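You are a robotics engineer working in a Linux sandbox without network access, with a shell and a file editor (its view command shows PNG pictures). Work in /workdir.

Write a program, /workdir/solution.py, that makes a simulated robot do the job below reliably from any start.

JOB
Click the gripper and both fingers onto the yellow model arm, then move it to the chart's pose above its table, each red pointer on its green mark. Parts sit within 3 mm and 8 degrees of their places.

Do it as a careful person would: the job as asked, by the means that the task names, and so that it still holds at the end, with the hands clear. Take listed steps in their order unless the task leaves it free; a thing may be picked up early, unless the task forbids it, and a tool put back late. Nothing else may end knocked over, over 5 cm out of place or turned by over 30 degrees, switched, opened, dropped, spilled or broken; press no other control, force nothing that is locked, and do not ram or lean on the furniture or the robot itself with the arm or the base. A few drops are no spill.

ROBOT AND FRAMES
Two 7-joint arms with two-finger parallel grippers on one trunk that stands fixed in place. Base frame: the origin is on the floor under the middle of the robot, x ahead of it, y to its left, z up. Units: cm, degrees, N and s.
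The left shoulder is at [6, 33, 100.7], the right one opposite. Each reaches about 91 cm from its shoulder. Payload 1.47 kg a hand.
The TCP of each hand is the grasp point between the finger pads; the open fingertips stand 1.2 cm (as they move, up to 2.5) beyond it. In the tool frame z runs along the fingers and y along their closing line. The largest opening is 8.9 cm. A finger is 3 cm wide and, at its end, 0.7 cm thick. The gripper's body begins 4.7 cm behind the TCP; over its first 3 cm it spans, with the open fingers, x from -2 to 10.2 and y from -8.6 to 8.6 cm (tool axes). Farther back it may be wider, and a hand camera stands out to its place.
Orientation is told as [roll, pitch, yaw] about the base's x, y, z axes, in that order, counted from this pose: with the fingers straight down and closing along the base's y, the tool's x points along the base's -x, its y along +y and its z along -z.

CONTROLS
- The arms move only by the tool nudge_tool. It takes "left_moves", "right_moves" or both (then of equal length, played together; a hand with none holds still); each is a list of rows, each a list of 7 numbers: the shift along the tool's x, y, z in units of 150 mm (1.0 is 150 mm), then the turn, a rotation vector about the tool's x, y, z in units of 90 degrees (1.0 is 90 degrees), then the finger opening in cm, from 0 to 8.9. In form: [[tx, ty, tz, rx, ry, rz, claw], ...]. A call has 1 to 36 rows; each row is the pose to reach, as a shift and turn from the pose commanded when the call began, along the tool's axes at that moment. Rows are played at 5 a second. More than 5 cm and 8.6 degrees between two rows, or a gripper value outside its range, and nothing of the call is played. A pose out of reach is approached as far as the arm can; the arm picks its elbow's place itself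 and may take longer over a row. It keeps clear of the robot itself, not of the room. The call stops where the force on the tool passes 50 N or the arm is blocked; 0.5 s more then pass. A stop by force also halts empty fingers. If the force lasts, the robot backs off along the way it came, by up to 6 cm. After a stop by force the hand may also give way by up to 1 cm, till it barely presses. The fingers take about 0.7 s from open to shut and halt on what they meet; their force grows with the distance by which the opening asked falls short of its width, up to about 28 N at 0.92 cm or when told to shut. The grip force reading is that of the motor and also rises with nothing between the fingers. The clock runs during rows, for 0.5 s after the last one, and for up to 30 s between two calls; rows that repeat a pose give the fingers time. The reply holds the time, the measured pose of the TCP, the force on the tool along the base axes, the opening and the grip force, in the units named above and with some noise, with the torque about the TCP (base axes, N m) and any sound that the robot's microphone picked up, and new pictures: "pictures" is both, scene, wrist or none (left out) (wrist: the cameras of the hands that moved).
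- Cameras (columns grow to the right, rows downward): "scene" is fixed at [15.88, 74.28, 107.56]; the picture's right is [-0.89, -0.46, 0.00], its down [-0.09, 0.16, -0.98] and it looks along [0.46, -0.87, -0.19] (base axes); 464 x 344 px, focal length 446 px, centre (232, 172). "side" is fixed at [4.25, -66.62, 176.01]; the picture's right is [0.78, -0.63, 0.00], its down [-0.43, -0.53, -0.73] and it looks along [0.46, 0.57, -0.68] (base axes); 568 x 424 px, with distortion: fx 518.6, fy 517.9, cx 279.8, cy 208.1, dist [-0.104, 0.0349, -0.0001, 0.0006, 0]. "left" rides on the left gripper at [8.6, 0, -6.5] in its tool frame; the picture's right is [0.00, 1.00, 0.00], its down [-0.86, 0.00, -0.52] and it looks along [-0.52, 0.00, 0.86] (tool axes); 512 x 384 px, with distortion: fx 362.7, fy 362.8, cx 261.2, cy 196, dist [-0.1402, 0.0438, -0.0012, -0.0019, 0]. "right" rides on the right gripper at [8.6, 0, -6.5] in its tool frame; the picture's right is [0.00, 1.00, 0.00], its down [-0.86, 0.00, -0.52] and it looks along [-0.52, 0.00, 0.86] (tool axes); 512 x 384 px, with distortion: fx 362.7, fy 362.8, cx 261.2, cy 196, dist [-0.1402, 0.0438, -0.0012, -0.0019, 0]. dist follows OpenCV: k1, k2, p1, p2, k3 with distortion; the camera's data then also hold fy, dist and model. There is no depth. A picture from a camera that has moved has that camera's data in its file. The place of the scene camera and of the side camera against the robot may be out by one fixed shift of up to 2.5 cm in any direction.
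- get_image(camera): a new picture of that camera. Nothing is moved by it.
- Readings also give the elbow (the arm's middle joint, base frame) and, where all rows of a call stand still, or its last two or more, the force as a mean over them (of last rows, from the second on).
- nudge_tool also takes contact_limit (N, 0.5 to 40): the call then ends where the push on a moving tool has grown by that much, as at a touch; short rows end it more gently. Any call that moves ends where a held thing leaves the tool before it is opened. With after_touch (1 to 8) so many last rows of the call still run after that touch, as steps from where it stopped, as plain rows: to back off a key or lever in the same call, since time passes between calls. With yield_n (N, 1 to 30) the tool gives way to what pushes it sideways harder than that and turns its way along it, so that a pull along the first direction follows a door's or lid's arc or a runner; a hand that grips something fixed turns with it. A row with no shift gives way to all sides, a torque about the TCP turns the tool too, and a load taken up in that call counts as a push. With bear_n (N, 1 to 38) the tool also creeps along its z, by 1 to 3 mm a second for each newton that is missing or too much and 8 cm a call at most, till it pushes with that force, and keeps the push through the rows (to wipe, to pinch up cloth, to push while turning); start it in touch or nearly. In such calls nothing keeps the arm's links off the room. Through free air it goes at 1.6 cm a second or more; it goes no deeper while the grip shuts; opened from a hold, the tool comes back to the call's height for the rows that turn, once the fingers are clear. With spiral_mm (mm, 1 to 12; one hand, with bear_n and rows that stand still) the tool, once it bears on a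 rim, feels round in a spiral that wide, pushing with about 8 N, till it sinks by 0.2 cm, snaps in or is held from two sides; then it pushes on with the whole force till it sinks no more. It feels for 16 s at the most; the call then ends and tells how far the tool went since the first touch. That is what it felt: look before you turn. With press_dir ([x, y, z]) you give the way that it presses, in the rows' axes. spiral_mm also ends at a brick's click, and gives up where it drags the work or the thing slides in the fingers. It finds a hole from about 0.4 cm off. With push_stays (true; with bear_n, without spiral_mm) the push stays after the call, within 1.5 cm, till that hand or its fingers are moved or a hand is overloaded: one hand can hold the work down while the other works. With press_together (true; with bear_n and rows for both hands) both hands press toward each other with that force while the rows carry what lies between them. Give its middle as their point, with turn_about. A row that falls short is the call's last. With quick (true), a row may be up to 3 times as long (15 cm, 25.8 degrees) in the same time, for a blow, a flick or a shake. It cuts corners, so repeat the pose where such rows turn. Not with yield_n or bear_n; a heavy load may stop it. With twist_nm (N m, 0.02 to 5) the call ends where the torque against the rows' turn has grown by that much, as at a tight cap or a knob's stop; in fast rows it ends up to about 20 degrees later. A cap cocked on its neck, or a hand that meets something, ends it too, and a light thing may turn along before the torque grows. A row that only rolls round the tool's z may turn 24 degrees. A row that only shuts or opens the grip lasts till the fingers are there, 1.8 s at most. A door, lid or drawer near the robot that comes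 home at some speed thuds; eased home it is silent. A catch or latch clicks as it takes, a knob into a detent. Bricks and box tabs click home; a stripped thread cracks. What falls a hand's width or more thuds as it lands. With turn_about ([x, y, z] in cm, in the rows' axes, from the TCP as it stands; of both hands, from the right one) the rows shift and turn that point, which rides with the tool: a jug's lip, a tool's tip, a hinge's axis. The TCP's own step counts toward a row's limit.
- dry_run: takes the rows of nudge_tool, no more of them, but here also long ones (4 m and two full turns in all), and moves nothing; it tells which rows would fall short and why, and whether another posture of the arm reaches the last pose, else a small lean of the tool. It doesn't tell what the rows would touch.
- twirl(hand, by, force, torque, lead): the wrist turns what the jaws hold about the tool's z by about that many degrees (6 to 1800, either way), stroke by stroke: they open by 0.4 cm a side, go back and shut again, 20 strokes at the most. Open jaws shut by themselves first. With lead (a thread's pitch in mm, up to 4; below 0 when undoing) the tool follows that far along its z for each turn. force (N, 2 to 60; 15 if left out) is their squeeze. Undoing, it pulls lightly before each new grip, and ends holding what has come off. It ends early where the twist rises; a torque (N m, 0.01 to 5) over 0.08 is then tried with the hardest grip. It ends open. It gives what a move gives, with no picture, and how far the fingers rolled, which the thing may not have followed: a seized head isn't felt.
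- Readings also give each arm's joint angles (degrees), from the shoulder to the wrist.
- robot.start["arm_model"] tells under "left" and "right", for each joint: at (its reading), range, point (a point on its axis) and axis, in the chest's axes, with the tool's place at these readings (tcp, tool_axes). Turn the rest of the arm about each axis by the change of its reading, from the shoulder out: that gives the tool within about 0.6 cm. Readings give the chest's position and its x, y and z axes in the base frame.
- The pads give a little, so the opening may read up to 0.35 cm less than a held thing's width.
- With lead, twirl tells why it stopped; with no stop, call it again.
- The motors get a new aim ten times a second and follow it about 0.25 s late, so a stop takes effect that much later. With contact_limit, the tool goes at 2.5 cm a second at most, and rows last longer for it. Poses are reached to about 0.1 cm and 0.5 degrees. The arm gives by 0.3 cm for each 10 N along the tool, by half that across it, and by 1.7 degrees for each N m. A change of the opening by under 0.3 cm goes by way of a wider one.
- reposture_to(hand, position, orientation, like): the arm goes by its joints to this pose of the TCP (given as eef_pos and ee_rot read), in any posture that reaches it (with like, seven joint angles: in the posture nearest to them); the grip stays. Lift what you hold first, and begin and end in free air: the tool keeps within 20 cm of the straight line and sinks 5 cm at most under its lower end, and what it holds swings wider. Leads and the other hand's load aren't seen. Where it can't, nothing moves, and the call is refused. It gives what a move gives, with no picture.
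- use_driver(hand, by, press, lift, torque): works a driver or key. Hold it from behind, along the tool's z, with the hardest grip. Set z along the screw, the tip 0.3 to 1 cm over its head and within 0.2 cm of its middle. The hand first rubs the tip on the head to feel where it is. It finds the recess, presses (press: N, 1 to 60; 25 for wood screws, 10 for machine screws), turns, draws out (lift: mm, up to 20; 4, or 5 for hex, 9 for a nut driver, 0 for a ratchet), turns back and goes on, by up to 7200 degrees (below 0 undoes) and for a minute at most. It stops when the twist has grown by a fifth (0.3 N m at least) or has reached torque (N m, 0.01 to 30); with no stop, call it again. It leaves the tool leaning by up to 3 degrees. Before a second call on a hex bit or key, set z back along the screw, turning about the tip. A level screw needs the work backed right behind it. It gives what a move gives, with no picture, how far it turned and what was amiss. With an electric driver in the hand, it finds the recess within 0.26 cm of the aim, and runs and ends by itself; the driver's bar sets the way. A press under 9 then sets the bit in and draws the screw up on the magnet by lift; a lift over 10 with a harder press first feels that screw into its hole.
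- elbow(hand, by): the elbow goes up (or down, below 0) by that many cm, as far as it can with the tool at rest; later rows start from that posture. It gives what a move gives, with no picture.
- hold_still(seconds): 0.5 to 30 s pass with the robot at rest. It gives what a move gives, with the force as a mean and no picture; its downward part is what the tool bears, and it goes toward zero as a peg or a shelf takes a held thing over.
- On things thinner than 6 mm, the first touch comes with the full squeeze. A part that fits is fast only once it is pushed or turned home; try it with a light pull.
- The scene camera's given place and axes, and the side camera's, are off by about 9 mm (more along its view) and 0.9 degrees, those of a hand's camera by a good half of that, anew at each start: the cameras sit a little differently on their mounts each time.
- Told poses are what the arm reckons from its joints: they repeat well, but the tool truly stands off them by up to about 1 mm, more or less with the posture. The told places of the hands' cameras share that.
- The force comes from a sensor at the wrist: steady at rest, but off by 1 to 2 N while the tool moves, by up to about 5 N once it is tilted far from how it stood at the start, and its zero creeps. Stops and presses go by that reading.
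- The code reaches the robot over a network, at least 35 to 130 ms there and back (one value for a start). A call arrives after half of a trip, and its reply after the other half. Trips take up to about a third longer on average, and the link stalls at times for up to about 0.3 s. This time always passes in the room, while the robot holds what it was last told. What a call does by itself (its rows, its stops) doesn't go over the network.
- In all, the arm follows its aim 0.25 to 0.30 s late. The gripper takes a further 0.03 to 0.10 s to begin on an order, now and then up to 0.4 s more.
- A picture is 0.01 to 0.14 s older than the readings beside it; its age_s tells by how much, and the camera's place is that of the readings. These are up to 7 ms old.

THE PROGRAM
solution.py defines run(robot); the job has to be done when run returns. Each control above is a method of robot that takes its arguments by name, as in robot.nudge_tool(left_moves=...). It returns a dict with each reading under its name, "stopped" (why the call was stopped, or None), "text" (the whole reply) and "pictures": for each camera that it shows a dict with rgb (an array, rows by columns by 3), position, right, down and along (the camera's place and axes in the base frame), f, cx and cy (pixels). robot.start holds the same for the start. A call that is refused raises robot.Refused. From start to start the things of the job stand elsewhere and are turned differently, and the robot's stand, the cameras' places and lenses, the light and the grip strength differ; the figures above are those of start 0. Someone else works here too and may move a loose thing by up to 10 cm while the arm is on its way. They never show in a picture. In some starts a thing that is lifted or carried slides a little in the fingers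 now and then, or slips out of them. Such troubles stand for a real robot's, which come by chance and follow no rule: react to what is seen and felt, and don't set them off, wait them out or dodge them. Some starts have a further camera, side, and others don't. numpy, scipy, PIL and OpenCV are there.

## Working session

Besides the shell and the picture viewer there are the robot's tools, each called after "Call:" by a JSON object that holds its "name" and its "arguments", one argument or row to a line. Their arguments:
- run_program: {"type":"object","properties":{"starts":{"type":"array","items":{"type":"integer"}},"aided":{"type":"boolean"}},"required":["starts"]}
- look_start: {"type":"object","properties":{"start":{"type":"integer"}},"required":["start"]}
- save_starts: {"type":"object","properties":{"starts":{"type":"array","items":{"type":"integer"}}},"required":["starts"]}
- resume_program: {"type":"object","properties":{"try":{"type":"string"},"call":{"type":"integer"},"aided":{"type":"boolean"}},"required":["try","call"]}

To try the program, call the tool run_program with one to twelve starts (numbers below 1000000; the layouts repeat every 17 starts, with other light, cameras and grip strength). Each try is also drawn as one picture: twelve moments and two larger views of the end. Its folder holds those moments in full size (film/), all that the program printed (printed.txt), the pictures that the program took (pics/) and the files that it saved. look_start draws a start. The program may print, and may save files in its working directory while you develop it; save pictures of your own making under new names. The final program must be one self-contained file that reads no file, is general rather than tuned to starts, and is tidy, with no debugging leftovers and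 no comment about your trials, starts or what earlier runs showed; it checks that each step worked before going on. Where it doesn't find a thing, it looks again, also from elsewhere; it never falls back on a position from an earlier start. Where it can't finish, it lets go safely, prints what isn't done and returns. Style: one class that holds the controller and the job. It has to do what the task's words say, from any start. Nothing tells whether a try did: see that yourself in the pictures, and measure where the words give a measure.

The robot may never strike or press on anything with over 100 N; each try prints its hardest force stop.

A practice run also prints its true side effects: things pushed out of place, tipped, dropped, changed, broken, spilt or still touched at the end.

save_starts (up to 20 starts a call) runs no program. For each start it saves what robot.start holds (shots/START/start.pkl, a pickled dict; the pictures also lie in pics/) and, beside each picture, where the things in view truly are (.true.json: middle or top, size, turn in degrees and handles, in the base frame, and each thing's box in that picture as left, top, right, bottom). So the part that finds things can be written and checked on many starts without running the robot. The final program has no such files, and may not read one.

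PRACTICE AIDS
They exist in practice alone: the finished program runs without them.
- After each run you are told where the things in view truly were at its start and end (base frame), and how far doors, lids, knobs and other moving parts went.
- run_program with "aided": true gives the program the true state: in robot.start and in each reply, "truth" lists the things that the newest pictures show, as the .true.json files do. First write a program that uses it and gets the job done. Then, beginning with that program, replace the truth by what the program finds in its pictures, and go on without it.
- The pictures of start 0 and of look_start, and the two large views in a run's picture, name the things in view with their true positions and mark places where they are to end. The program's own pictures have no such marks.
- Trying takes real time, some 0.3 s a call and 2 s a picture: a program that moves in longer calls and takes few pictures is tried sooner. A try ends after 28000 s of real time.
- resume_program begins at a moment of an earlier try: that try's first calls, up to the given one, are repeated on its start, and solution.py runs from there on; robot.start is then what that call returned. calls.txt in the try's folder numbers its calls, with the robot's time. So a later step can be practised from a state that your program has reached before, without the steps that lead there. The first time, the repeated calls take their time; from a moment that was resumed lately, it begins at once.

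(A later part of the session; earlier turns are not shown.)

View /workdir/tmp/s0_scene.png

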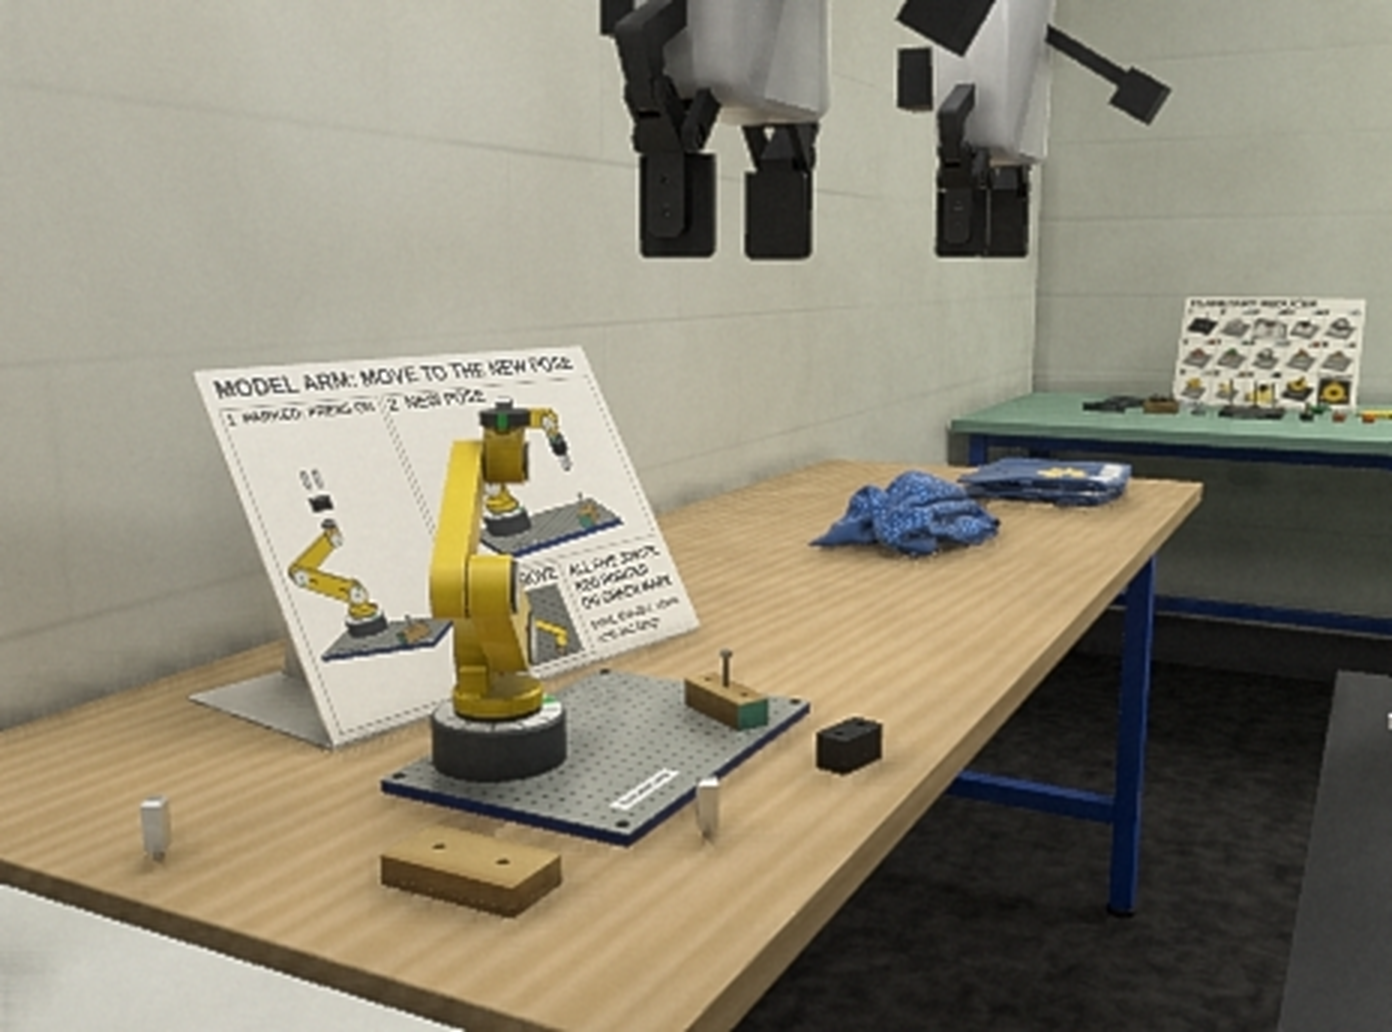

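View /workdir/tmp/s0_right.png

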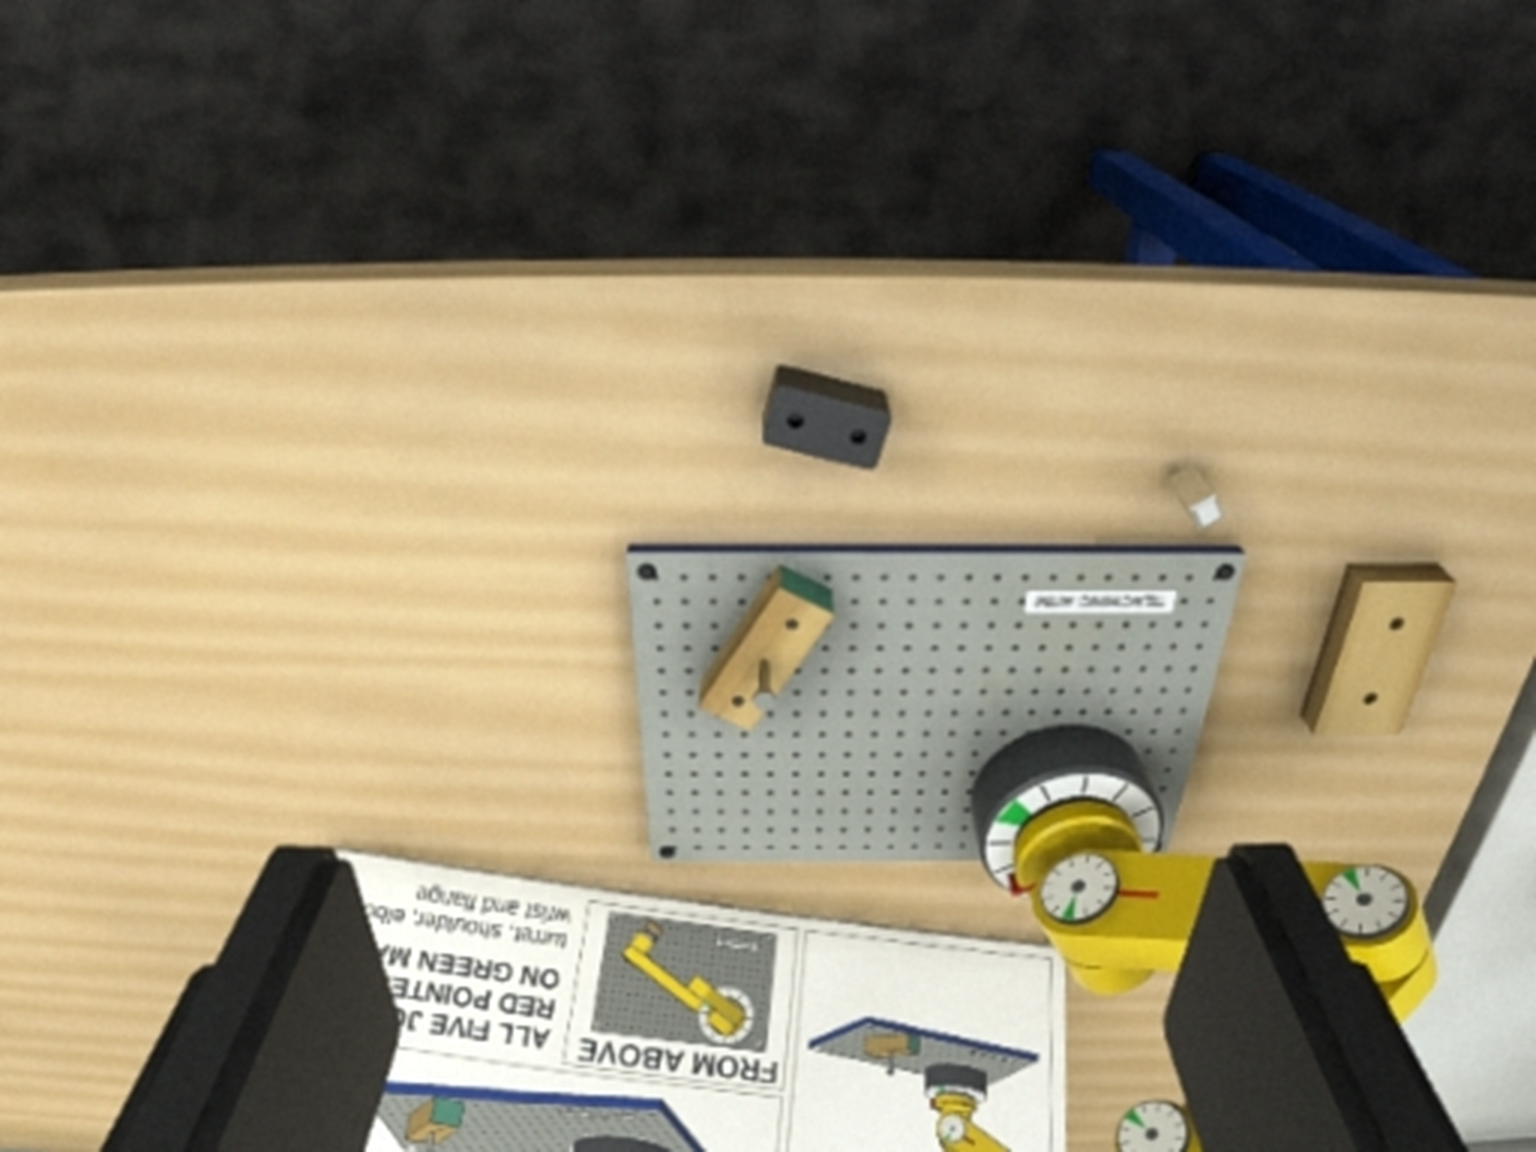

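```bash
cd /workdir; python3 -c "
from PIL import Image, ImageDraw
import os
for c in ['scene','right','left']:
  for part,rng in enumerate([range(0,9),range(9,17)]):
    W,H=512,384
    sheet=Image.new('RGB',(W*3,H*3))
    for k,s in enumerate(rng):
        im=Image.open(f'shots/{s}/pics/000_{c}.png').convert('RGB').resize((W,H))
        ImageDraw.Draw(im).text((5,5),str(s),fill=(255,0,0))
        sheet.paste(im,((k%3)*W,(k//3)*H))
    sheet.save(f'tmp/sheet_{c}{part}.png')
"
python3 - <<'E'
import json,glob,pickle
for s in range(17):
    T={}
    for f in glob.glob(f'/workdir/shots/{s}/pics/*.true.json'):
        for t in json.load(open(f))['things']:
            T[(t['name'],tuple(t['centre']))]=t
    d=pickle.load(open(f'/workdir/shots/{s}/start.pkl','rb'))
    print('--',s,d['left_eef_pos'],d['right_eef_pos'],d['chest position'],list(d['pictures']), d['pictures']['right']['f'], d['pictures']['right']['rgb'].shape)
    for (n,c),t in sorted(T.items()):
        if 'model' in n or 'parts' in n:
            print('  ',n,c,{k:v for k,v in t.items() if k not in('name','centre','box','moves','size')})
E
```

```text
-- 0 [39.74, 23.72, 109.58] [38.02, -9.4, 109.85] [0.01, 0.02, 100.72] ['scene', 'right', 'left', 'side'] 362.7 (384, 512, 3)
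   model arm boom (63.1, 8.9, 86.3) {'axis': [0.87, 0.5, 0.0], 'pivot': [66.4, 5.2, 83.5], 'now': -60.0, 'shut_open': [-60.0, 60.0]}
   model arm flange (65.5, 4.7, 98.5) {'axis': [0.0, 0.0, 1.0], 'pivot': [65.5, 4.7, 98.9], 'now': 0.0, 'shut_open': [-30.0, 150.0]}
   model arm turret (66.8, 5.4, 81.9) {'axis': [0.0, 0.0, 1.0], 'pivot': [66.4, 5.2, 79.0], 'now': 30.0, 'shut_open': [-120.0, 120.0]}
   model arm wrist (65.5, 4.7, 96.2) {'axis': [0.87, 0.5, 0.0], 'pivot': [66.4, 5.2, 95.5], 'now': -60.0, 'shut_open': [-90.0, 120.0]}
   model finger (48.7, 8.4, 75.9) {'yaw': 123.0, 'tilt': 0, 'foot_top_z': [74.0, 77.8]}
   model finger (75.9, 25.9, 75.9) {'yaw': -60.0, 'tilt': 0, 'foot_top_z': [74.0, 77.8]}
   model forearm (64.1, 10.6, 92.2) {'axis': [0.87, 0.5, 0.0], 'pivot': [61.2, 14.2, 89.5], 'now': 120.0, 'shut_open': [0.0, 120.0]}
   model gripper (45.7, -7.4, 75.2) {'yaw': -105.0, 'tilt': 0, 'foot_top_z': [74.0, 76.5]}
   parts block (57.7, 20.0, 74.9) {'yaw': -90.0, 'tilt': 0, 'foot_top_z': [74.0, 75.8]}
-- 1 [50.12, 34.18, 104.23] [38.17, -8.75, 109.36] [-0.02, 0.01, 100.71] ['scene', 'right', 'left', 'side'] 362.7 (384, 512, 3)
   model arm boom (43.1, 23.9, 86.3) {'axis': [0.87, 0.5, 0.0], 'pivot': [46.4, 20.2, 83.5], 'now': -60.0, 'shut_open': [-60.0, 60.0]}
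   model arm chart (70.1, -4.8, 87.3) {'yaw': -99.0, 'tilt': 0, 'foot_top_z': [74.0, 100.5]}
   model arm flange (45.5, 19.7, 98.5) {'axis': [0.0, 0.0, 1.0], 'pivot': [45.5, 19.7, 98.9], 'now': 0.0, 'shut_open': [-30.0, 150.0]}
   model arm turret (46.8, 20.4, 81.9) {'axis': [0.0, 0.0, 1.0], 'pivot': [46.4, 20.2, 79.0], 'now': 30.0, 'shut_open': [-120.0, 120.0]}
   model arm wrist (45.5, 19.7, 96.2) {'axis': [0.87, 0.5, 0.0], 'pivot': [46.4, 20.2, 95.5], 'now': -60.0, 'shut_open': [-90.0, 120.0]}
   model finger (25.6, 8.9, 75.9) {'yaw': -30.0, 'tilt': 0, 'foot_top_z': [74.0, 77.8]}
   model finger (37.4, 8.9, 76.9) {'yaw': 103.0, 'tilt': 0, 'foot_top_z': [75.0, 78.8]}
   model forearm (44.1, 25.6, 92.2) {'axis': [0.87, 0.5, 0.0], 'pivot': [41.2, 29.2, 89.5], 'now': 120.0, 'shut_open': [0.0, 120.0]}
   model gripper (29.0, -4.3, 75.2) {'yaw': -146.0, 'tilt': 0, 'foot_top_z': [74.0, 76.5]}
   parts block (37.7, 35.0, 74.9) {'yaw': -90.0, 'tilt': 0, 'foot_top_z': [74.0, 75.8]}
-- 2 [38.52, 7.09, 107.27] [38.48, -25.74, 105.32] [-0.0, -0.02, 100.69] ['scene', 'right', 'left', 'side'] 362.7 (384, 512, 3)
   model arm boom (63.1, -1.1, 86.3) {'axis': [0.87, 0.5, 0.0], 'pivot': [66.4, -4.8, 83.5], 'now': -60.0, 'shut_open': [-60.0, 60.0]}
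   model arm flange (65.5, -5.3, 98.5) {'axis': [0.0, 0.0, 1.0], 'pivot': [65.5, -5.3, 98.9], 'now': 0.0, 'shut_open': [-30.0, 150.0]}
   model arm turret (66.8, -4.6, 81.9) {'axis': [0.0, 0.0, 1.0], 'pivot': [66.4, -4.8, 79.0], 'now': 30.0, 'shut_open': [-120.0, 120.0]}
   model arm wrist (65.5, -5.3, 96.2) {'axis': [0.87, 0.5, 0.0], 'pivot': [66.4, -4.8, 95.5], 'now': -60.0, 'shut_open': [-90.0, 120.0]}
   model finger (48.9, -13.1, 75.9) {'yaw': -95.0, 'tilt': 0, 'foot_top_z': [74.0, 77.8]}
   model finger (58.5, -5.4, 76.9) {'yaw': -58.0, 'tilt': 0, 'foot_top_z': [75.0, 78.8]}
   model forearm (64.1, 0.6, 92.2) {'axis': [0.87, 0.5, 0.0], 'pivot': [61.2, 4.2, 89.5], 'now': 120.0, 'shut_open': [0.0, 120.0]}
   model gripper (47.1, -7.7, 75.2) {'yaw': -74.0, 'tilt': 0, 'foot_top_z': [74.0, 76.5]}
   parts block (57.7, 10.0, 74.9) {'yaw': -90.0, 'tilt': 0, 'foot_top_z': [74.0, 75.8]}
-- 3 [35.15, 17.3, 109.54] [43.87, -14.71, 105.44] [-0.0, -0.0, 100.7] ['scene', 'right', 'left', 'side'] 362.7 (384, 512, 3)
   model arm boom (53.1, 23.9, 86.3) {'axis': [0.87, 0.5, 0.0], 'pivot': [56.4, 20.2, 83.5], 'now': -60.0, 'shut_open': [-60.0, 60.0]}
   model arm chart (77.5, -7.8, 87.3) {'yaw': -76.0, 'tilt': 0, 'foot_top_z': [74.0, 100.5]}
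   model arm flange (55.5, 19.7, 98.5) {'axis': [0.0, 0.0, 1.0], 'pivot': [55.5, 19.7, 98.9], 'now': 0.0, 'shut_open': [-30.0, 150.0]}
   model arm turret (56.8, 20.4, 81.9) {'axis': [0.0, 0.0, 1.0], 'pivot': [56.4, 20.2, 79.0], 'now': 30.0, 'shut_open': [-120.0, 120.0]}
   model arm wrist (55.5, 19.7, 96.2) {'axis': [0.87, 0.5, 0.0], 'pivot': [56.4, 20.2, 95.5], 'now': -60.0, 'shut_open': [-90.0, 120.0]}
   model finger (39.9, -0.8, 75.9) {'yaw': 6.0, 'tilt': 0, 'foot_top_z': [74.0, 77.8]}
   model finger (54.1, 12.9, 76.9) {'yaw': 150.0, 'tilt': 0, 'foot_top_z': [75.0, 78.8]}
   model forearm (54.1, 25.6, 92.2) {'axis': [0.87, 0.5, 0.0], 'pivot': [51.2, 29.2, 89.5], 'now': 120.0, 'shut_open': [0.0, 120.0]}
   model gripper (50.4, -16.1, 75.2) {'yaw': 95.0, 'tilt': 0, 'foot_top_z': [74.0, 76.5]}
   parts block (47.7, 35.0, 74.9) {'yaw': -90.0, 'tilt': 0, 'foot_top_z': [74.0, 75.8]}
-- 4 [42.62, 18.03, 100.52] [42.52, -18.29, 108.19] [-0.03, 0.01, 100.7] ['scene', 'right', 'left', 'side'] 362.7 (384, 512, 3)
   model arm boom (43.1, 13.9, 86.3) {'axis': [0.87, 0.5, 0.0], 'pivot': [46.4, 10.2, 83.5], 'now': -60.0, 'shut_open': [-60.0, 60.0]}
   model arm chart (69.8, -17.1, 87.3) {'yaw': -87.0, 'tilt': 0, 'foot_top_z': [74.0, 100.5]}
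   model arm flange (45.5, 9.7, 98.5) {'axis': [0.0, 0.0, 1.0], 'pivot': [45.5, 9.7, 98.9], 'now': 0.0, 'shut_open': [-30.0, 150.0]}
   model arm turret (46.8, 10.4, 81.9) {'axis': [0.0, 0.0, 1.0], 'pivot': [46.4, 10.2, 79.0], 'now': 30.0, 'shut_open': [-120.0, 120.0]}
   model arm wrist (45.5, 9.7, 96.2) {'axis': [0.87, 0.5, 0.0], 'pivot': [46.4, 10.2, 95.5], 'now': -60.0, 'shut_open': [-90.0, 120.0]}
   model finger (39.9, 4.7, 76.9) {'yaw': -179.0, 'tilt': 0, 'foot_top_z': [75.0, 78.8]}
   model finger (49.9, 20.1, 75.9) {'yaw': 55.0, 'tilt': 0, 'foot_top_z': [74.0, 77.8]}
   model forearm (44.1, 15.6, 92.2) {'axis': [0.87, 0.5, 0.0], 'pivot': [41.2, 19.2, 89.5], 'now': 120.0, 'shut_open': [0.0, 120.0]}
   model gripper (51.7, -20.5, 75.2) {'yaw': 115.0, 'tilt': 0, 'foot_top_z': [74.0, 76.5]}
   parts block (37.7, 25.0, 74.9) {'yaw': -90.0, 'tilt': 0, 'foot_top_z': [74.0, 75.8]}
-- 5 [41.76, 20.06, 109.06] [37.36, -11.74, 109.78] [0.03, 0.01, 100.69] ['scene', 'right', 'left', 'side'] 362.7 (384, 512, 3)
   model arm boom (58.1, 3.9, 86.3) {'axis': [0.87, 0.5, 0.0], 'pivot': [61.4, 0.2, 83.5], 'now': -60.0, 'shut_open': [-60.0, 60.0]}
   model arm flange (60.5, -0.3, 98.5) {'axis': [0.0, 0.0, 1.0], 'pivot': [60.5, -0.3, 98.9], 'now': 0.0, 'shut_open': [-30.0, 150.0]}
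   model arm turret (61.8, 0.4, 81.9) {'axis': [0.0, 0.0, 1.0], 'pivot': [61.4, 0.2, 79.0], 'now': 30.0, 'shut_open': [-120.0, 120.0]}
   model arm wrist (60.5, -0.3, 96.2) {'axis': [0.87, 0.5, 0.0], 'pivot': [61.4, 0.2, 95.5], 'now': -60.0, 'shut_open': [-90.0, 120.0]}
   model finger (43.5, 2.6, 75.9) {'yaw': 106.0, 'tilt': 0, 'foot_top_z': [74.0, 77.8]}
   model finger (45.3, 17.6, 75.9) {'yaw': 139.0, 'tilt': 0, 'foot_top_z': [74.0, 77.8]}
   model forearm (59.1, 5.6, 92.2) {'axis': [0.87, 0.5, 0.0], 'pivot': [56.2, 9.2, 89.5], 'now': 120.0, 'shut_open': [0.0, 120.0]}
   model gripper (42.8, -3.5, 75.2) {'yaw': -10.0, 'tilt': 0, 'foot_top_z': [74.0, 76.5]}
   parts block (52.7, 15.0, 74.9) {'yaw': -90.0, 'tilt': 0, 'foot_top_z': [74.0, 75.8]}
-- 6 [36.65, 13.9, 110.0] [36.47, -14.29, 109.95] [-0.0, -0.01, 100.7] ['scene', 'right', 'left', 'side'] 362.7 (384, 512, 3)
   model arm boom (53.1, 8.9, 86.3) {'axis': [0.87, 0.5, 0.0], 'pivot': [56.4, 5.2, 83.5], 'now': -60.0, 'shut_open': [-60.0, 60.0]}
   model arm flange (55.5, 4.7, 98.5) {'axis': [0.0, 0.0, 1.0], 'pivot': [55.5, 4.7, 98.9], 'now': 0.0, 'shut_open': [-30.0, 150.0]}
   model arm turret (56.8, 5.4, 81.9) {'axis': [0.0, 0.0, 1.0], 'pivot': [56.4, 5.2, 79.0], 'now': 30.0, 'shut_open': [-120.0, 120.0]}
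   model arm wrist (55.5, 4.7, 96.2) {'axis': [0.87, 0.5, 0.0], 'pivot': [56.4, 5.2, 95.5], 'now': -60.0, 'shut_open': [-90.0, 120.0]}
   model finger (38.0, 9.2, 75.9) {'yaw': -27.0, 'tilt': 0, 'foot_top_z': [74.0, 77.8]}
   model finger (56.0, -2.5, 76.9) {'yaw': 153.0, 'tilt': 0, 'foot_top_z': [75.0, 78.8]}
   model forearm (54.1, 10.6, 92.2) {'axis': [0.87, 0.5, 0.0], 'pivot': [51.2, 14.2, 89.5], 'now': 120.0, 'shut_open': [0.0, 120.0]}
   model gripper (35.5, 2.7, 75.2) {'yaw': -94.0, 'tilt': 0, 'foot_top_z': [74.0, 76.5]}
   parts block (47.7, 20.0, 74.9) {'yaw': -90.0, 'tilt': 0, 'foot_top_z': [74.0, 75.8]}
-- 7 [38.8, 5.12, 109.95] [45.77, -47.06, 107.71] [-0.01, 0.0, 100.72] ['scene', 'right', 'left', 'side'] 362.7 (384, 512, 3)
   model arm boom (53.1, -1.1, 86.3) {'axis': [0.87, 0.5, 0.0], 'pivot': [56.4, -4.8, 83.5], 'now': -60.0, 'shut_open': [-60.0, 60.0]}
   model arm flange (55.5, -5.3, 98.5) {'axis': [0.0, 0.0, 1.0], 'pivot': [55.5, -5.3, 98.9], 'now': 0.0, 'shut_open': [-30.0, 150.0]}
   model arm turret (56.8, -4.6, 81.9) {'axis': [0.0, 0.0, 1.0], 'pivot': [56.4, -4.8, 79.0], 'now': 30.0, 'shut_open': [-120.0, 120.0]}
   model arm wrist (55.5, -5.3, 96.2) {'axis': [0.87, 0.5, 0.0], 'pivot': [56.4, -4.8, 95.5], 'now': -60.0, 'shut_open': [-90.0, 120.0]}
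   model finger (37.9, -21.4, 75.9) {'yaw': -179.0, 'tilt': 0, 'foot_top_z': [74.0, 77.8]}
   model finger (40.3, 4.9, 75.9) {'yaw': -71.0, 'tilt': 0, 'foot_top_z': [74.0, 77.8]}
   model forearm (54.1, 0.6, 92.2) {'axis': [0.87, 0.5, 0.0], 'pivot': [51.2, 4.2, 89.5], 'now': 120.0, 'shut_open': [0.0, 120.0]}
   model gripper (36.4, -31.2, 75.2) {'yaw': 81.0, 'tilt': 0, 'foot_top_z': [74.0, 76.5]}
   parts block (47.7, 10.0, 74.9) {'yaw': -90.0, 'tilt': 0, 'foot_top_z': [74.0, 75.8]}
-- 8 [41.83, 19.82, 106.54] [36.84, -13.55, 109.92] [-0.01, 0.0, 100.7] ['scene', 'right', 'left', 'side'] 362.7 (384, 512, 3)
   model arm boom (63.1, 13.9, 86.3) {'axis': [0.87, 0.5, 0.0], 'pivot': [66.4, 10.2, 83.5], 'now': -60.0, 'shut_open': [-60.0, 60.0]}
   model arm flange (65.5, 9.7, 98.5) {'axis': [0.0, 0.0, 1.0], 'pivot': [65.5, 9.7, 98.9], 'now': 0.0, 'shut_open': [-30.0, 150.0]}
   model arm turret (66.8, 10.4, 81.9) {'axis': [0.0, 0.0, 1.0], 'pivot': [66.4, 10.2, 79.0], 'now': 30.0, 'shut_open': [-120.0, 120.0]}
   model arm wrist (65.5, 9.7, 96.2) {'axis': [0.87, 0.5, 0.0], 'pivot': [66.4, 10.2, 95.5], 'now': -60.0, 'shut_open': [-90.0, 120.0]}
   model finger (56.1, 3.4, 76.9) {'yaw': 36.0, 'tilt': 0, 'foot_top_z': [75.0, 78.8]}
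   model finger (60.2, 7.4, 76.9) {'yaw': 8.0, 'tilt': 0, 'foot_top_z': [75.0, 78.8]}
   model forearm (64.1, 15.6, 92.2) {'axis': [0.87, 0.5, 0.0], 'pivot': [61.2, 19.2, 89.5], 'now': 120.0, 'shut_open': [0.0, 120.0]}
   model gripper (48.1, -24.6, 75.2) {'yaw': 83.0, 'tilt': 0, 'foot_top_z': [74.0, 76.5]}
   parts block (57.7, 25.0, 74.9) {'yaw': -90.0, 'tilt': 0, 'foot_top_z': [74.0, 75.8]}
-- 9 [38.72, 5.64, 107.56] [46.34, -44.27, 104.85] [-0.0, 0.01, 100.71] ['scene', 'right', 'left', 'side'] 362.7 (384, 512, 3)
   model arm boom (63.1, -1.1, 86.3) {'axis': [0.87, 0.5, 0.0], 'pivot': [66.4, -4.8, 83.5], 'now': -60.0, 'shut_open': [-60.0, 60.0]}
   model arm chart (83.1, -31.8, 87.3) {'yaw': -105.0, 'tilt': 0, 'foot_top_z': [74.0, 100.5]}
   model arm flange (65.5, -5.3, 98.5) {'axis': [0.0, 0.0, 1.0], 'pivot': [65.5, -5.3, 98.9], 'now': 0.0, 'shut_open': [-30.0, 150.0]}
   model arm turret (66.8, -4.6, 81.9) {'axis': [0.0, 0.0, 1.0], 'pivot': [66.4, -4.8, 79.0], 'now': 30.0, 'shut_open': [-120.0, 120.0]}
   model arm wrist (65.5, -5.3, 96.2) {'axis': [0.87, 0.5, 0.0], 'pivot': [66.4, -4.8, 95.5], 'now': -60.0, 'shut_open': [-90.0, 120.0]}
   model finger (42.7, -18.1, 75.9) {'yaw': 21.0, 'tilt': 0, 'foot_top_z': [74.0, 77.8]}
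   model finger (47.5, 0.2, 75.9) {'yaw': -32.0, 'tilt': 0, 'foot_top_z': [74.0, 77.8]}
   model forearm (64.1, 0.6, 92.2) {'axis': [0.87, 0.5, 0.0], 'pivot': [61.2, 4.2, 89.5], 'now': 120.0, 'shut_open': [0.0, 120.0]}
   model gripper (52.9, -41.4, 75.2) {'yaw': 10.0, 'tilt': 0, 'foot_top_z': [74.0, 76.5]}
   parts block (57.7, 10.0, 74.9) {'yaw': -90.0, 'tilt': 0, 'foot_top_z': [74.0, 75.8]}
-- 10 [33.6, 62.01, 104.53] [45.75, -65.82, 106.75] [-0.0, -0.01, 100.7] ['scene', 'right', 'left', 'side'] 362.7 (384, 512, 3)
   model finger (52.3, 5.7, 76.9) {'yaw': 146.0, 'tilt': 0, 'foot_top_z': [75.0, 78.8]}
   model finger (63.4, 18.4, 75.9) {'yaw': 60.0, 'tilt': 0, 'foot_top_z': [74.0, 77.8]}
   model gripper (67.0, -12.9, 75.2) {'yaw': -5.0, 'tilt': 0, 'foot_top_z': [74.0, 76.5]}
-- 11 [46.27, -0.32, 110.08] [38.5, -36.37, 109.88] [-0.01, -0.0, 100.71] ['scene', 'right', 'left', 'side'] 362.7 (384, 512, 3)
   model arm boom (63.1, -6.1, 86.3) {'axis': [0.87, 0.5, 0.0], 'pivot': [66.4, -9.8, 83.5], 'now': -60.0, 'shut_open': [-60.0, 60.0]}
   model arm flange (65.5, -10.3, 98.5) {'axis': [0.0, 0.0, 1.0], 'pivot': [65.5, -10.3, 98.9], 'now': 0.0, 'shut_open': [-30.0, 150.0]}
   model arm turret (66.8, -9.6, 81.9) {'axis': [0.0, 0.0, 1.0], 'pivot': [66.4, -9.8, 79.0], 'now': 30.0, 'shut_open': [-120.0, 120.0]}
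   model arm wrist (65.5, -10.3, 96.2) {'axis': [0.87, 0.5, 0.0], 'pivot': [66.4, -9.8, 95.5], 'now': -60.0, 'shut_open': [-90.0, 120.0]}
   model finger (48.2, -30.6, 75.9) {'yaw': -43.0, 'tilt': 0, 'foot_top_z': [74.0, 77.8]}
   model finger (67.6, 2.4, 75.9) {'yaw': 100.0, 'tilt': 0, 'foot_top_z': [74.0, 77.8]}
   model forearm (64.1, -4.4, 92.2) {'axis': [0.87, 0.5, 0.0], 'pivot': [61.2, -0.8, 89.5], 'now': 120.0, 'shut_open': [0.0, 120.0]}
   model gripper (45.2, -36.0, 75.2) {'yaw': -58.0, 'tilt': 0, 'foot_top_z': [74.0, 76.5]}
   parts block (57.7, 5.0, 74.9) {'yaw': -90.0, 'tilt': 0, 'foot_top_z': [74.0, 75.8]}
-- 12 [50.4, 10.71, 100.62] [38.98, -24.97, 111.05] [0.02, 0.0, 100.69] ['scene', 'right', 'left', 'side'] 362.7 (384, 512, 3)
   model arm boom (53.1, -1.1, 86.3) {'axis': [0.87, 0.5, 0.0], 'pivot': [56.4, -4.8, 83.5], 'now': -60.0, 'shut_open': [-60.0, 60.0]}
   model arm flange (55.5, -5.3, 98.5) {'axis': [0.0, 0.0, 1.0], 'pivot': [55.5, -5.3, 98.9], 'now': 0.0, 'shut_open': [-30.0, 150.0]}
   model arm turret (56.8, -4.6, 81.9) {'axis': [0.0, 0.0, 1.0], 'pivot': [56.4, -4.8, 79.0], 'now': 30.0, 'shut_open': [-120.0, 120.0]}
   model arm wrist (55.5, -5.3, 96.2) {'axis': [0.87, 0.5, 0.0], 'pivot': [56.4, -4.8, 95.5], 'now': -60.0, 'shut_open': [-90.0, 120.0]}
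   model finger (60.9, 7.6, 75.9) {'yaw': 59.0, 'tilt': 0, 'foot_top_z': [74.0, 77.8]}
   model finger (63.8, 13.7, 75.9) {'yaw': 3.0, 'tilt': 0, 'foot_top_z': [74.0, 77.8]}
   model forearm (54.1, 0.6, 92.2) {'axis': [0.87, 0.5, 0.0], 'pivot': [51.2, 4.2, 89.5], 'now': 120.0, 'shut_open': [0.0, 120.0]}
   model gripper (55.3, -30.7, 75.2) {'yaw': 48.0, 'tilt': 0, 'foot_top_z': [74.0, 76.5]}
   parts block (47.7, 10.0, 74.9) {'yaw': -90.0, 'tilt': 0, 'foot_top_z': [74.0, 75.8]}
-- 13 [45.68, 7.25, 100.3] [38.26, -36.21, 105.79] [-0.01, 0.01, 100.7] ['scene', 'right', 'left', 'side'] 362.7 (384, 512, 3)
   model arm boom (53.1, 3.9, 86.3) {'axis': [0.87, 0.5, 0.0], 'pivot': [56.4, 0.2, 83.5], 'now': -60.0, 'shut_open': [-60.0, 60.0]}
   model arm chart (73.4, -31.9, 87.3) {'yaw': -100.0, 'tilt': 0, 'foot_top_z': [74.0, 100.5]}
   model arm flange (55.5, -0.3, 98.5) {'axis': [0.0, 0.0, 1.0], 'pivot': [55.5, -0.3, 98.9], 'now': 0.0, 'shut_open': [-30.0, 150.0]}
   model arm turret (56.8, 0.4, 81.9) {'axis': [0.0, 0.0, 1.0], 'pivot': [56.4, 0.2, 79.0], 'now': 30.0, 'shut_open': [-120.0, 120.0]}
   model arm wrist (55.5, -0.3, 96.2) {'axis': [0.87, 0.5, 0.0], 'pivot': [56.4, 0.2, 95.5], 'now': -60.0, 'shut_open': [-90.0, 120.0]}
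   model finger (33.7, -9.5, 75.9) {'yaw': -166.0, 'tilt': 0, 'foot_top_z': [74.0, 77.8]}
   model finger (51.2, -10.6, 76.9) {'yaw': -37.0, 'tilt': 0, 'foot_top_z': [75.0, 78.8]}
   model forearm (54.1, 5.6, 92.2) {'axis': [0.87, 0.5, 0.0], 'pivot': [51.2, 9.2, 89.5], 'now': 120.0, 'shut_open': [0.0, 120.0]}
   model gripper (54.6, -26.5, 75.2) {'yaw': -143.0, 'tilt': 0, 'foot_top_z': [74.0, 76.5]}
   parts block (47.7, 15.0, 74.9) {'yaw': -90.0, 'tilt': 0, 'foot_top_z': [74.0, 75.8]}
-- 14 [38.6, 6.53, 109.08] [38.27, -25.98, 107.99] [0.0, 0.0, 100.69] ['scene', 'right', 'left', 'side'] 362.7 (384, 512, 3)
   model arm boom (53.1, 3.9, 86.3) {'axis': [0.87, 0.5, 0.0], 'pivot': [56.4, 0.2, 83.5], 'now': -60.0, 'shut_open': [-60.0, 60.0]}
   model arm chart (74.5, -27.9, 87.3) {'yaw': -103.0, 'tilt': 0, 'foot_top_z': [74.0, 100.5]}
   model arm flange (55.5, -0.3, 98.5) {'axis': [0.0, 0.0, 1.0], 'pivot': [55.5, -0.3, 98.9], 'now': 0.0, 'shut_open': [-30.0, 150.0]}
   model arm turret (56.8, 0.4, 81.9) {'axis': [0.0, 0.0, 1.0], 'pivot': [56.4, 0.2, 79.0], 'now': 30.0, 'shut_open': [-120.0, 120.0]}
   model arm wrist (55.5, -0.3, 96.2) {'axis': [0.87, 0.5, 0.0], 'pivot': [56.4, 0.2, 95.5], 'now': -60.0, 'shut_open': [-90.0, 120.0]}
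   model finger (36.1, -1.5, 75.9) {'yaw': 12.0, 'tilt': 0, 'foot_top_z': [74.0, 77.8]}
   model finger (53.7, -10.2, 76.9) {'yaw': 116.0, 'tilt': 0, 'foot_top_z': [75.0, 78.8]}
   model forearm (54.1, 5.6, 92.2) {'axis': [0.87, 0.5, 0.0], 'pivot': [51.2, 9.2, 89.5], 'now': 120.0, 'shut_open': [0.0, 120.0]}
   model gripper (43.7, -32.7, 75.2) {'yaw': -49.0, 'tilt': 0, 'foot_top_z': [74.0, 76.5]}
   parts block (47.7, 15.0, 74.9) {'yaw': -90.0, 'tilt': 0, 'foot_top_z': [74.0, 75.8]}
-- 15 [40.84, 21.76, 105.34] [44.28, -13.35, 103.6] [0.0, 0.01, 100.69] ['scene', 'right', 'left', 'side'] 362.7 (384, 512, 3)
   model arm boom (58.1, 8.9, 86.3) {'axis': [0.87, 0.5, 0.0], 'pivot': [61.4, 5.2, 83.5], 'now': -60.0, 'shut_open': [-60.0, 60.0]}
   model arm chart (83.6, -17.8, 87.3) {'yaw': -92.0, 'tilt': 0, 'foot_top_z': [74.0, 100.5]}
   model arm flange (60.5, 4.7, 98.5) {'axis': [0.0, 0.0, 1.0], 'pivot': [60.5, 4.7, 98.9], 'now': 0.0, 'shut_open': [-30.0, 150.0]}
   model arm turret (61.8, 5.4, 81.9) {'axis': [0.0, 0.0, 1.0], 'pivot': [61.4, 5.2, 79.0], 'now': 30.0, 'shut_open': [-120.0, 120.0]}
   model arm wrist (60.5, 4.7, 96.2) {'axis': [0.87, 0.5, 0.0], 'pivot': [61.4, 5.2, 95.5], 'now': -60.0, 'shut_open': [-90.0, 120.0]}
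   model finger (44.2, 5.7, 75.9) {'yaw': -49.0, 'tilt': 0, 'foot_top_z': [74.0, 77.8]}
   model finger (54.9, 26.0, 75.9) {'yaw': -150.0, 'tilt': 0, 'foot_top_z': [74.0, 77.8]}
   model forearm (59.1, 10.6, 92.2) {'axis': [0.87, 0.5, 0.0], 'pivot': [56.2, 14.2, 89.5], 'now': 120.0, 'shut_open': [0.0, 120.0]}
   model gripper (40.0, -2.1, 75.2) {'yaw': -3.0, 'tilt': 0, 'foot_top_z': [74.0, 76.5]}
   parts block (52.7, 20.0, 74.9) {'yaw': -90.0, 'tilt': 0, 'foot_top_z': [74.0, 75.8]}
-- 16 [41.37, 20.74, 108.59] [42.9, -17.43, 102.8] [-0.02, -0.01, 100.7] ['scene', 'right', 'left', 'side'] 362.7 (384, 512, 3)
   model arm boom (58.1, 13.9, 86.3) {'axis': [0.87, 0.5, 0.0], 'pivot': [61.4, 10.2, 83.5], 'now': -60.0, 'shut_open': [-60.0, 60.0]}
   model arm flange (60.5, 9.7, 98.5) {'axis': [0.0, 0.0, 1.0], 'pivot': [60.5, 9.7, 98.9], 'now': 0.0, 'shut_open': [-30.0, 150.0]}
   model arm turret (61.8, 10.4, 81.9) {'axis': [0.0, 0.0, 1.0], 'pivot': [61.4, 10.2, 79.0], 'now': 30.0, 'shut_open': [-120.0, 120.0]}
   model arm wrist (60.5, 9.7, 96.2) {'axis': [0.87, 0.5, 0.0], 'pivot': [61.4, 10.2, 95.5], 'now': -60.0, 'shut_open': [-90.0, 120.0]}
   model finger (57.9, 24.2, 74.6) {'yaw': -61.0, 'tilt': 90, 'foot_top_z': [74.0, 75.2]}
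   model finger (58.6, 0.2, 76.9) {'yaw': -96.0, 'tilt': 0, 'foot_top_z': [75.0, 78.8]}
   model forearm (59.1, 15.6, 92.2) {'axis': [0.87, 0.5, 0.0], 'pivot': [56.2, 19.2, 89.5], 'now': 120.0, 'shut_open': [0.0, 120.0]}
   model gripper (47.8, -20.4, 75.2) {'yaw': 22.0, 'tilt': 0, 'foot_top_z': [74.0, 76.5]}
   parts block (49.8, 24.2, 74.9) {'yaw': -82.0, 'tilt': 0, 'foot_top_z': [74.0, 75.8]}
```

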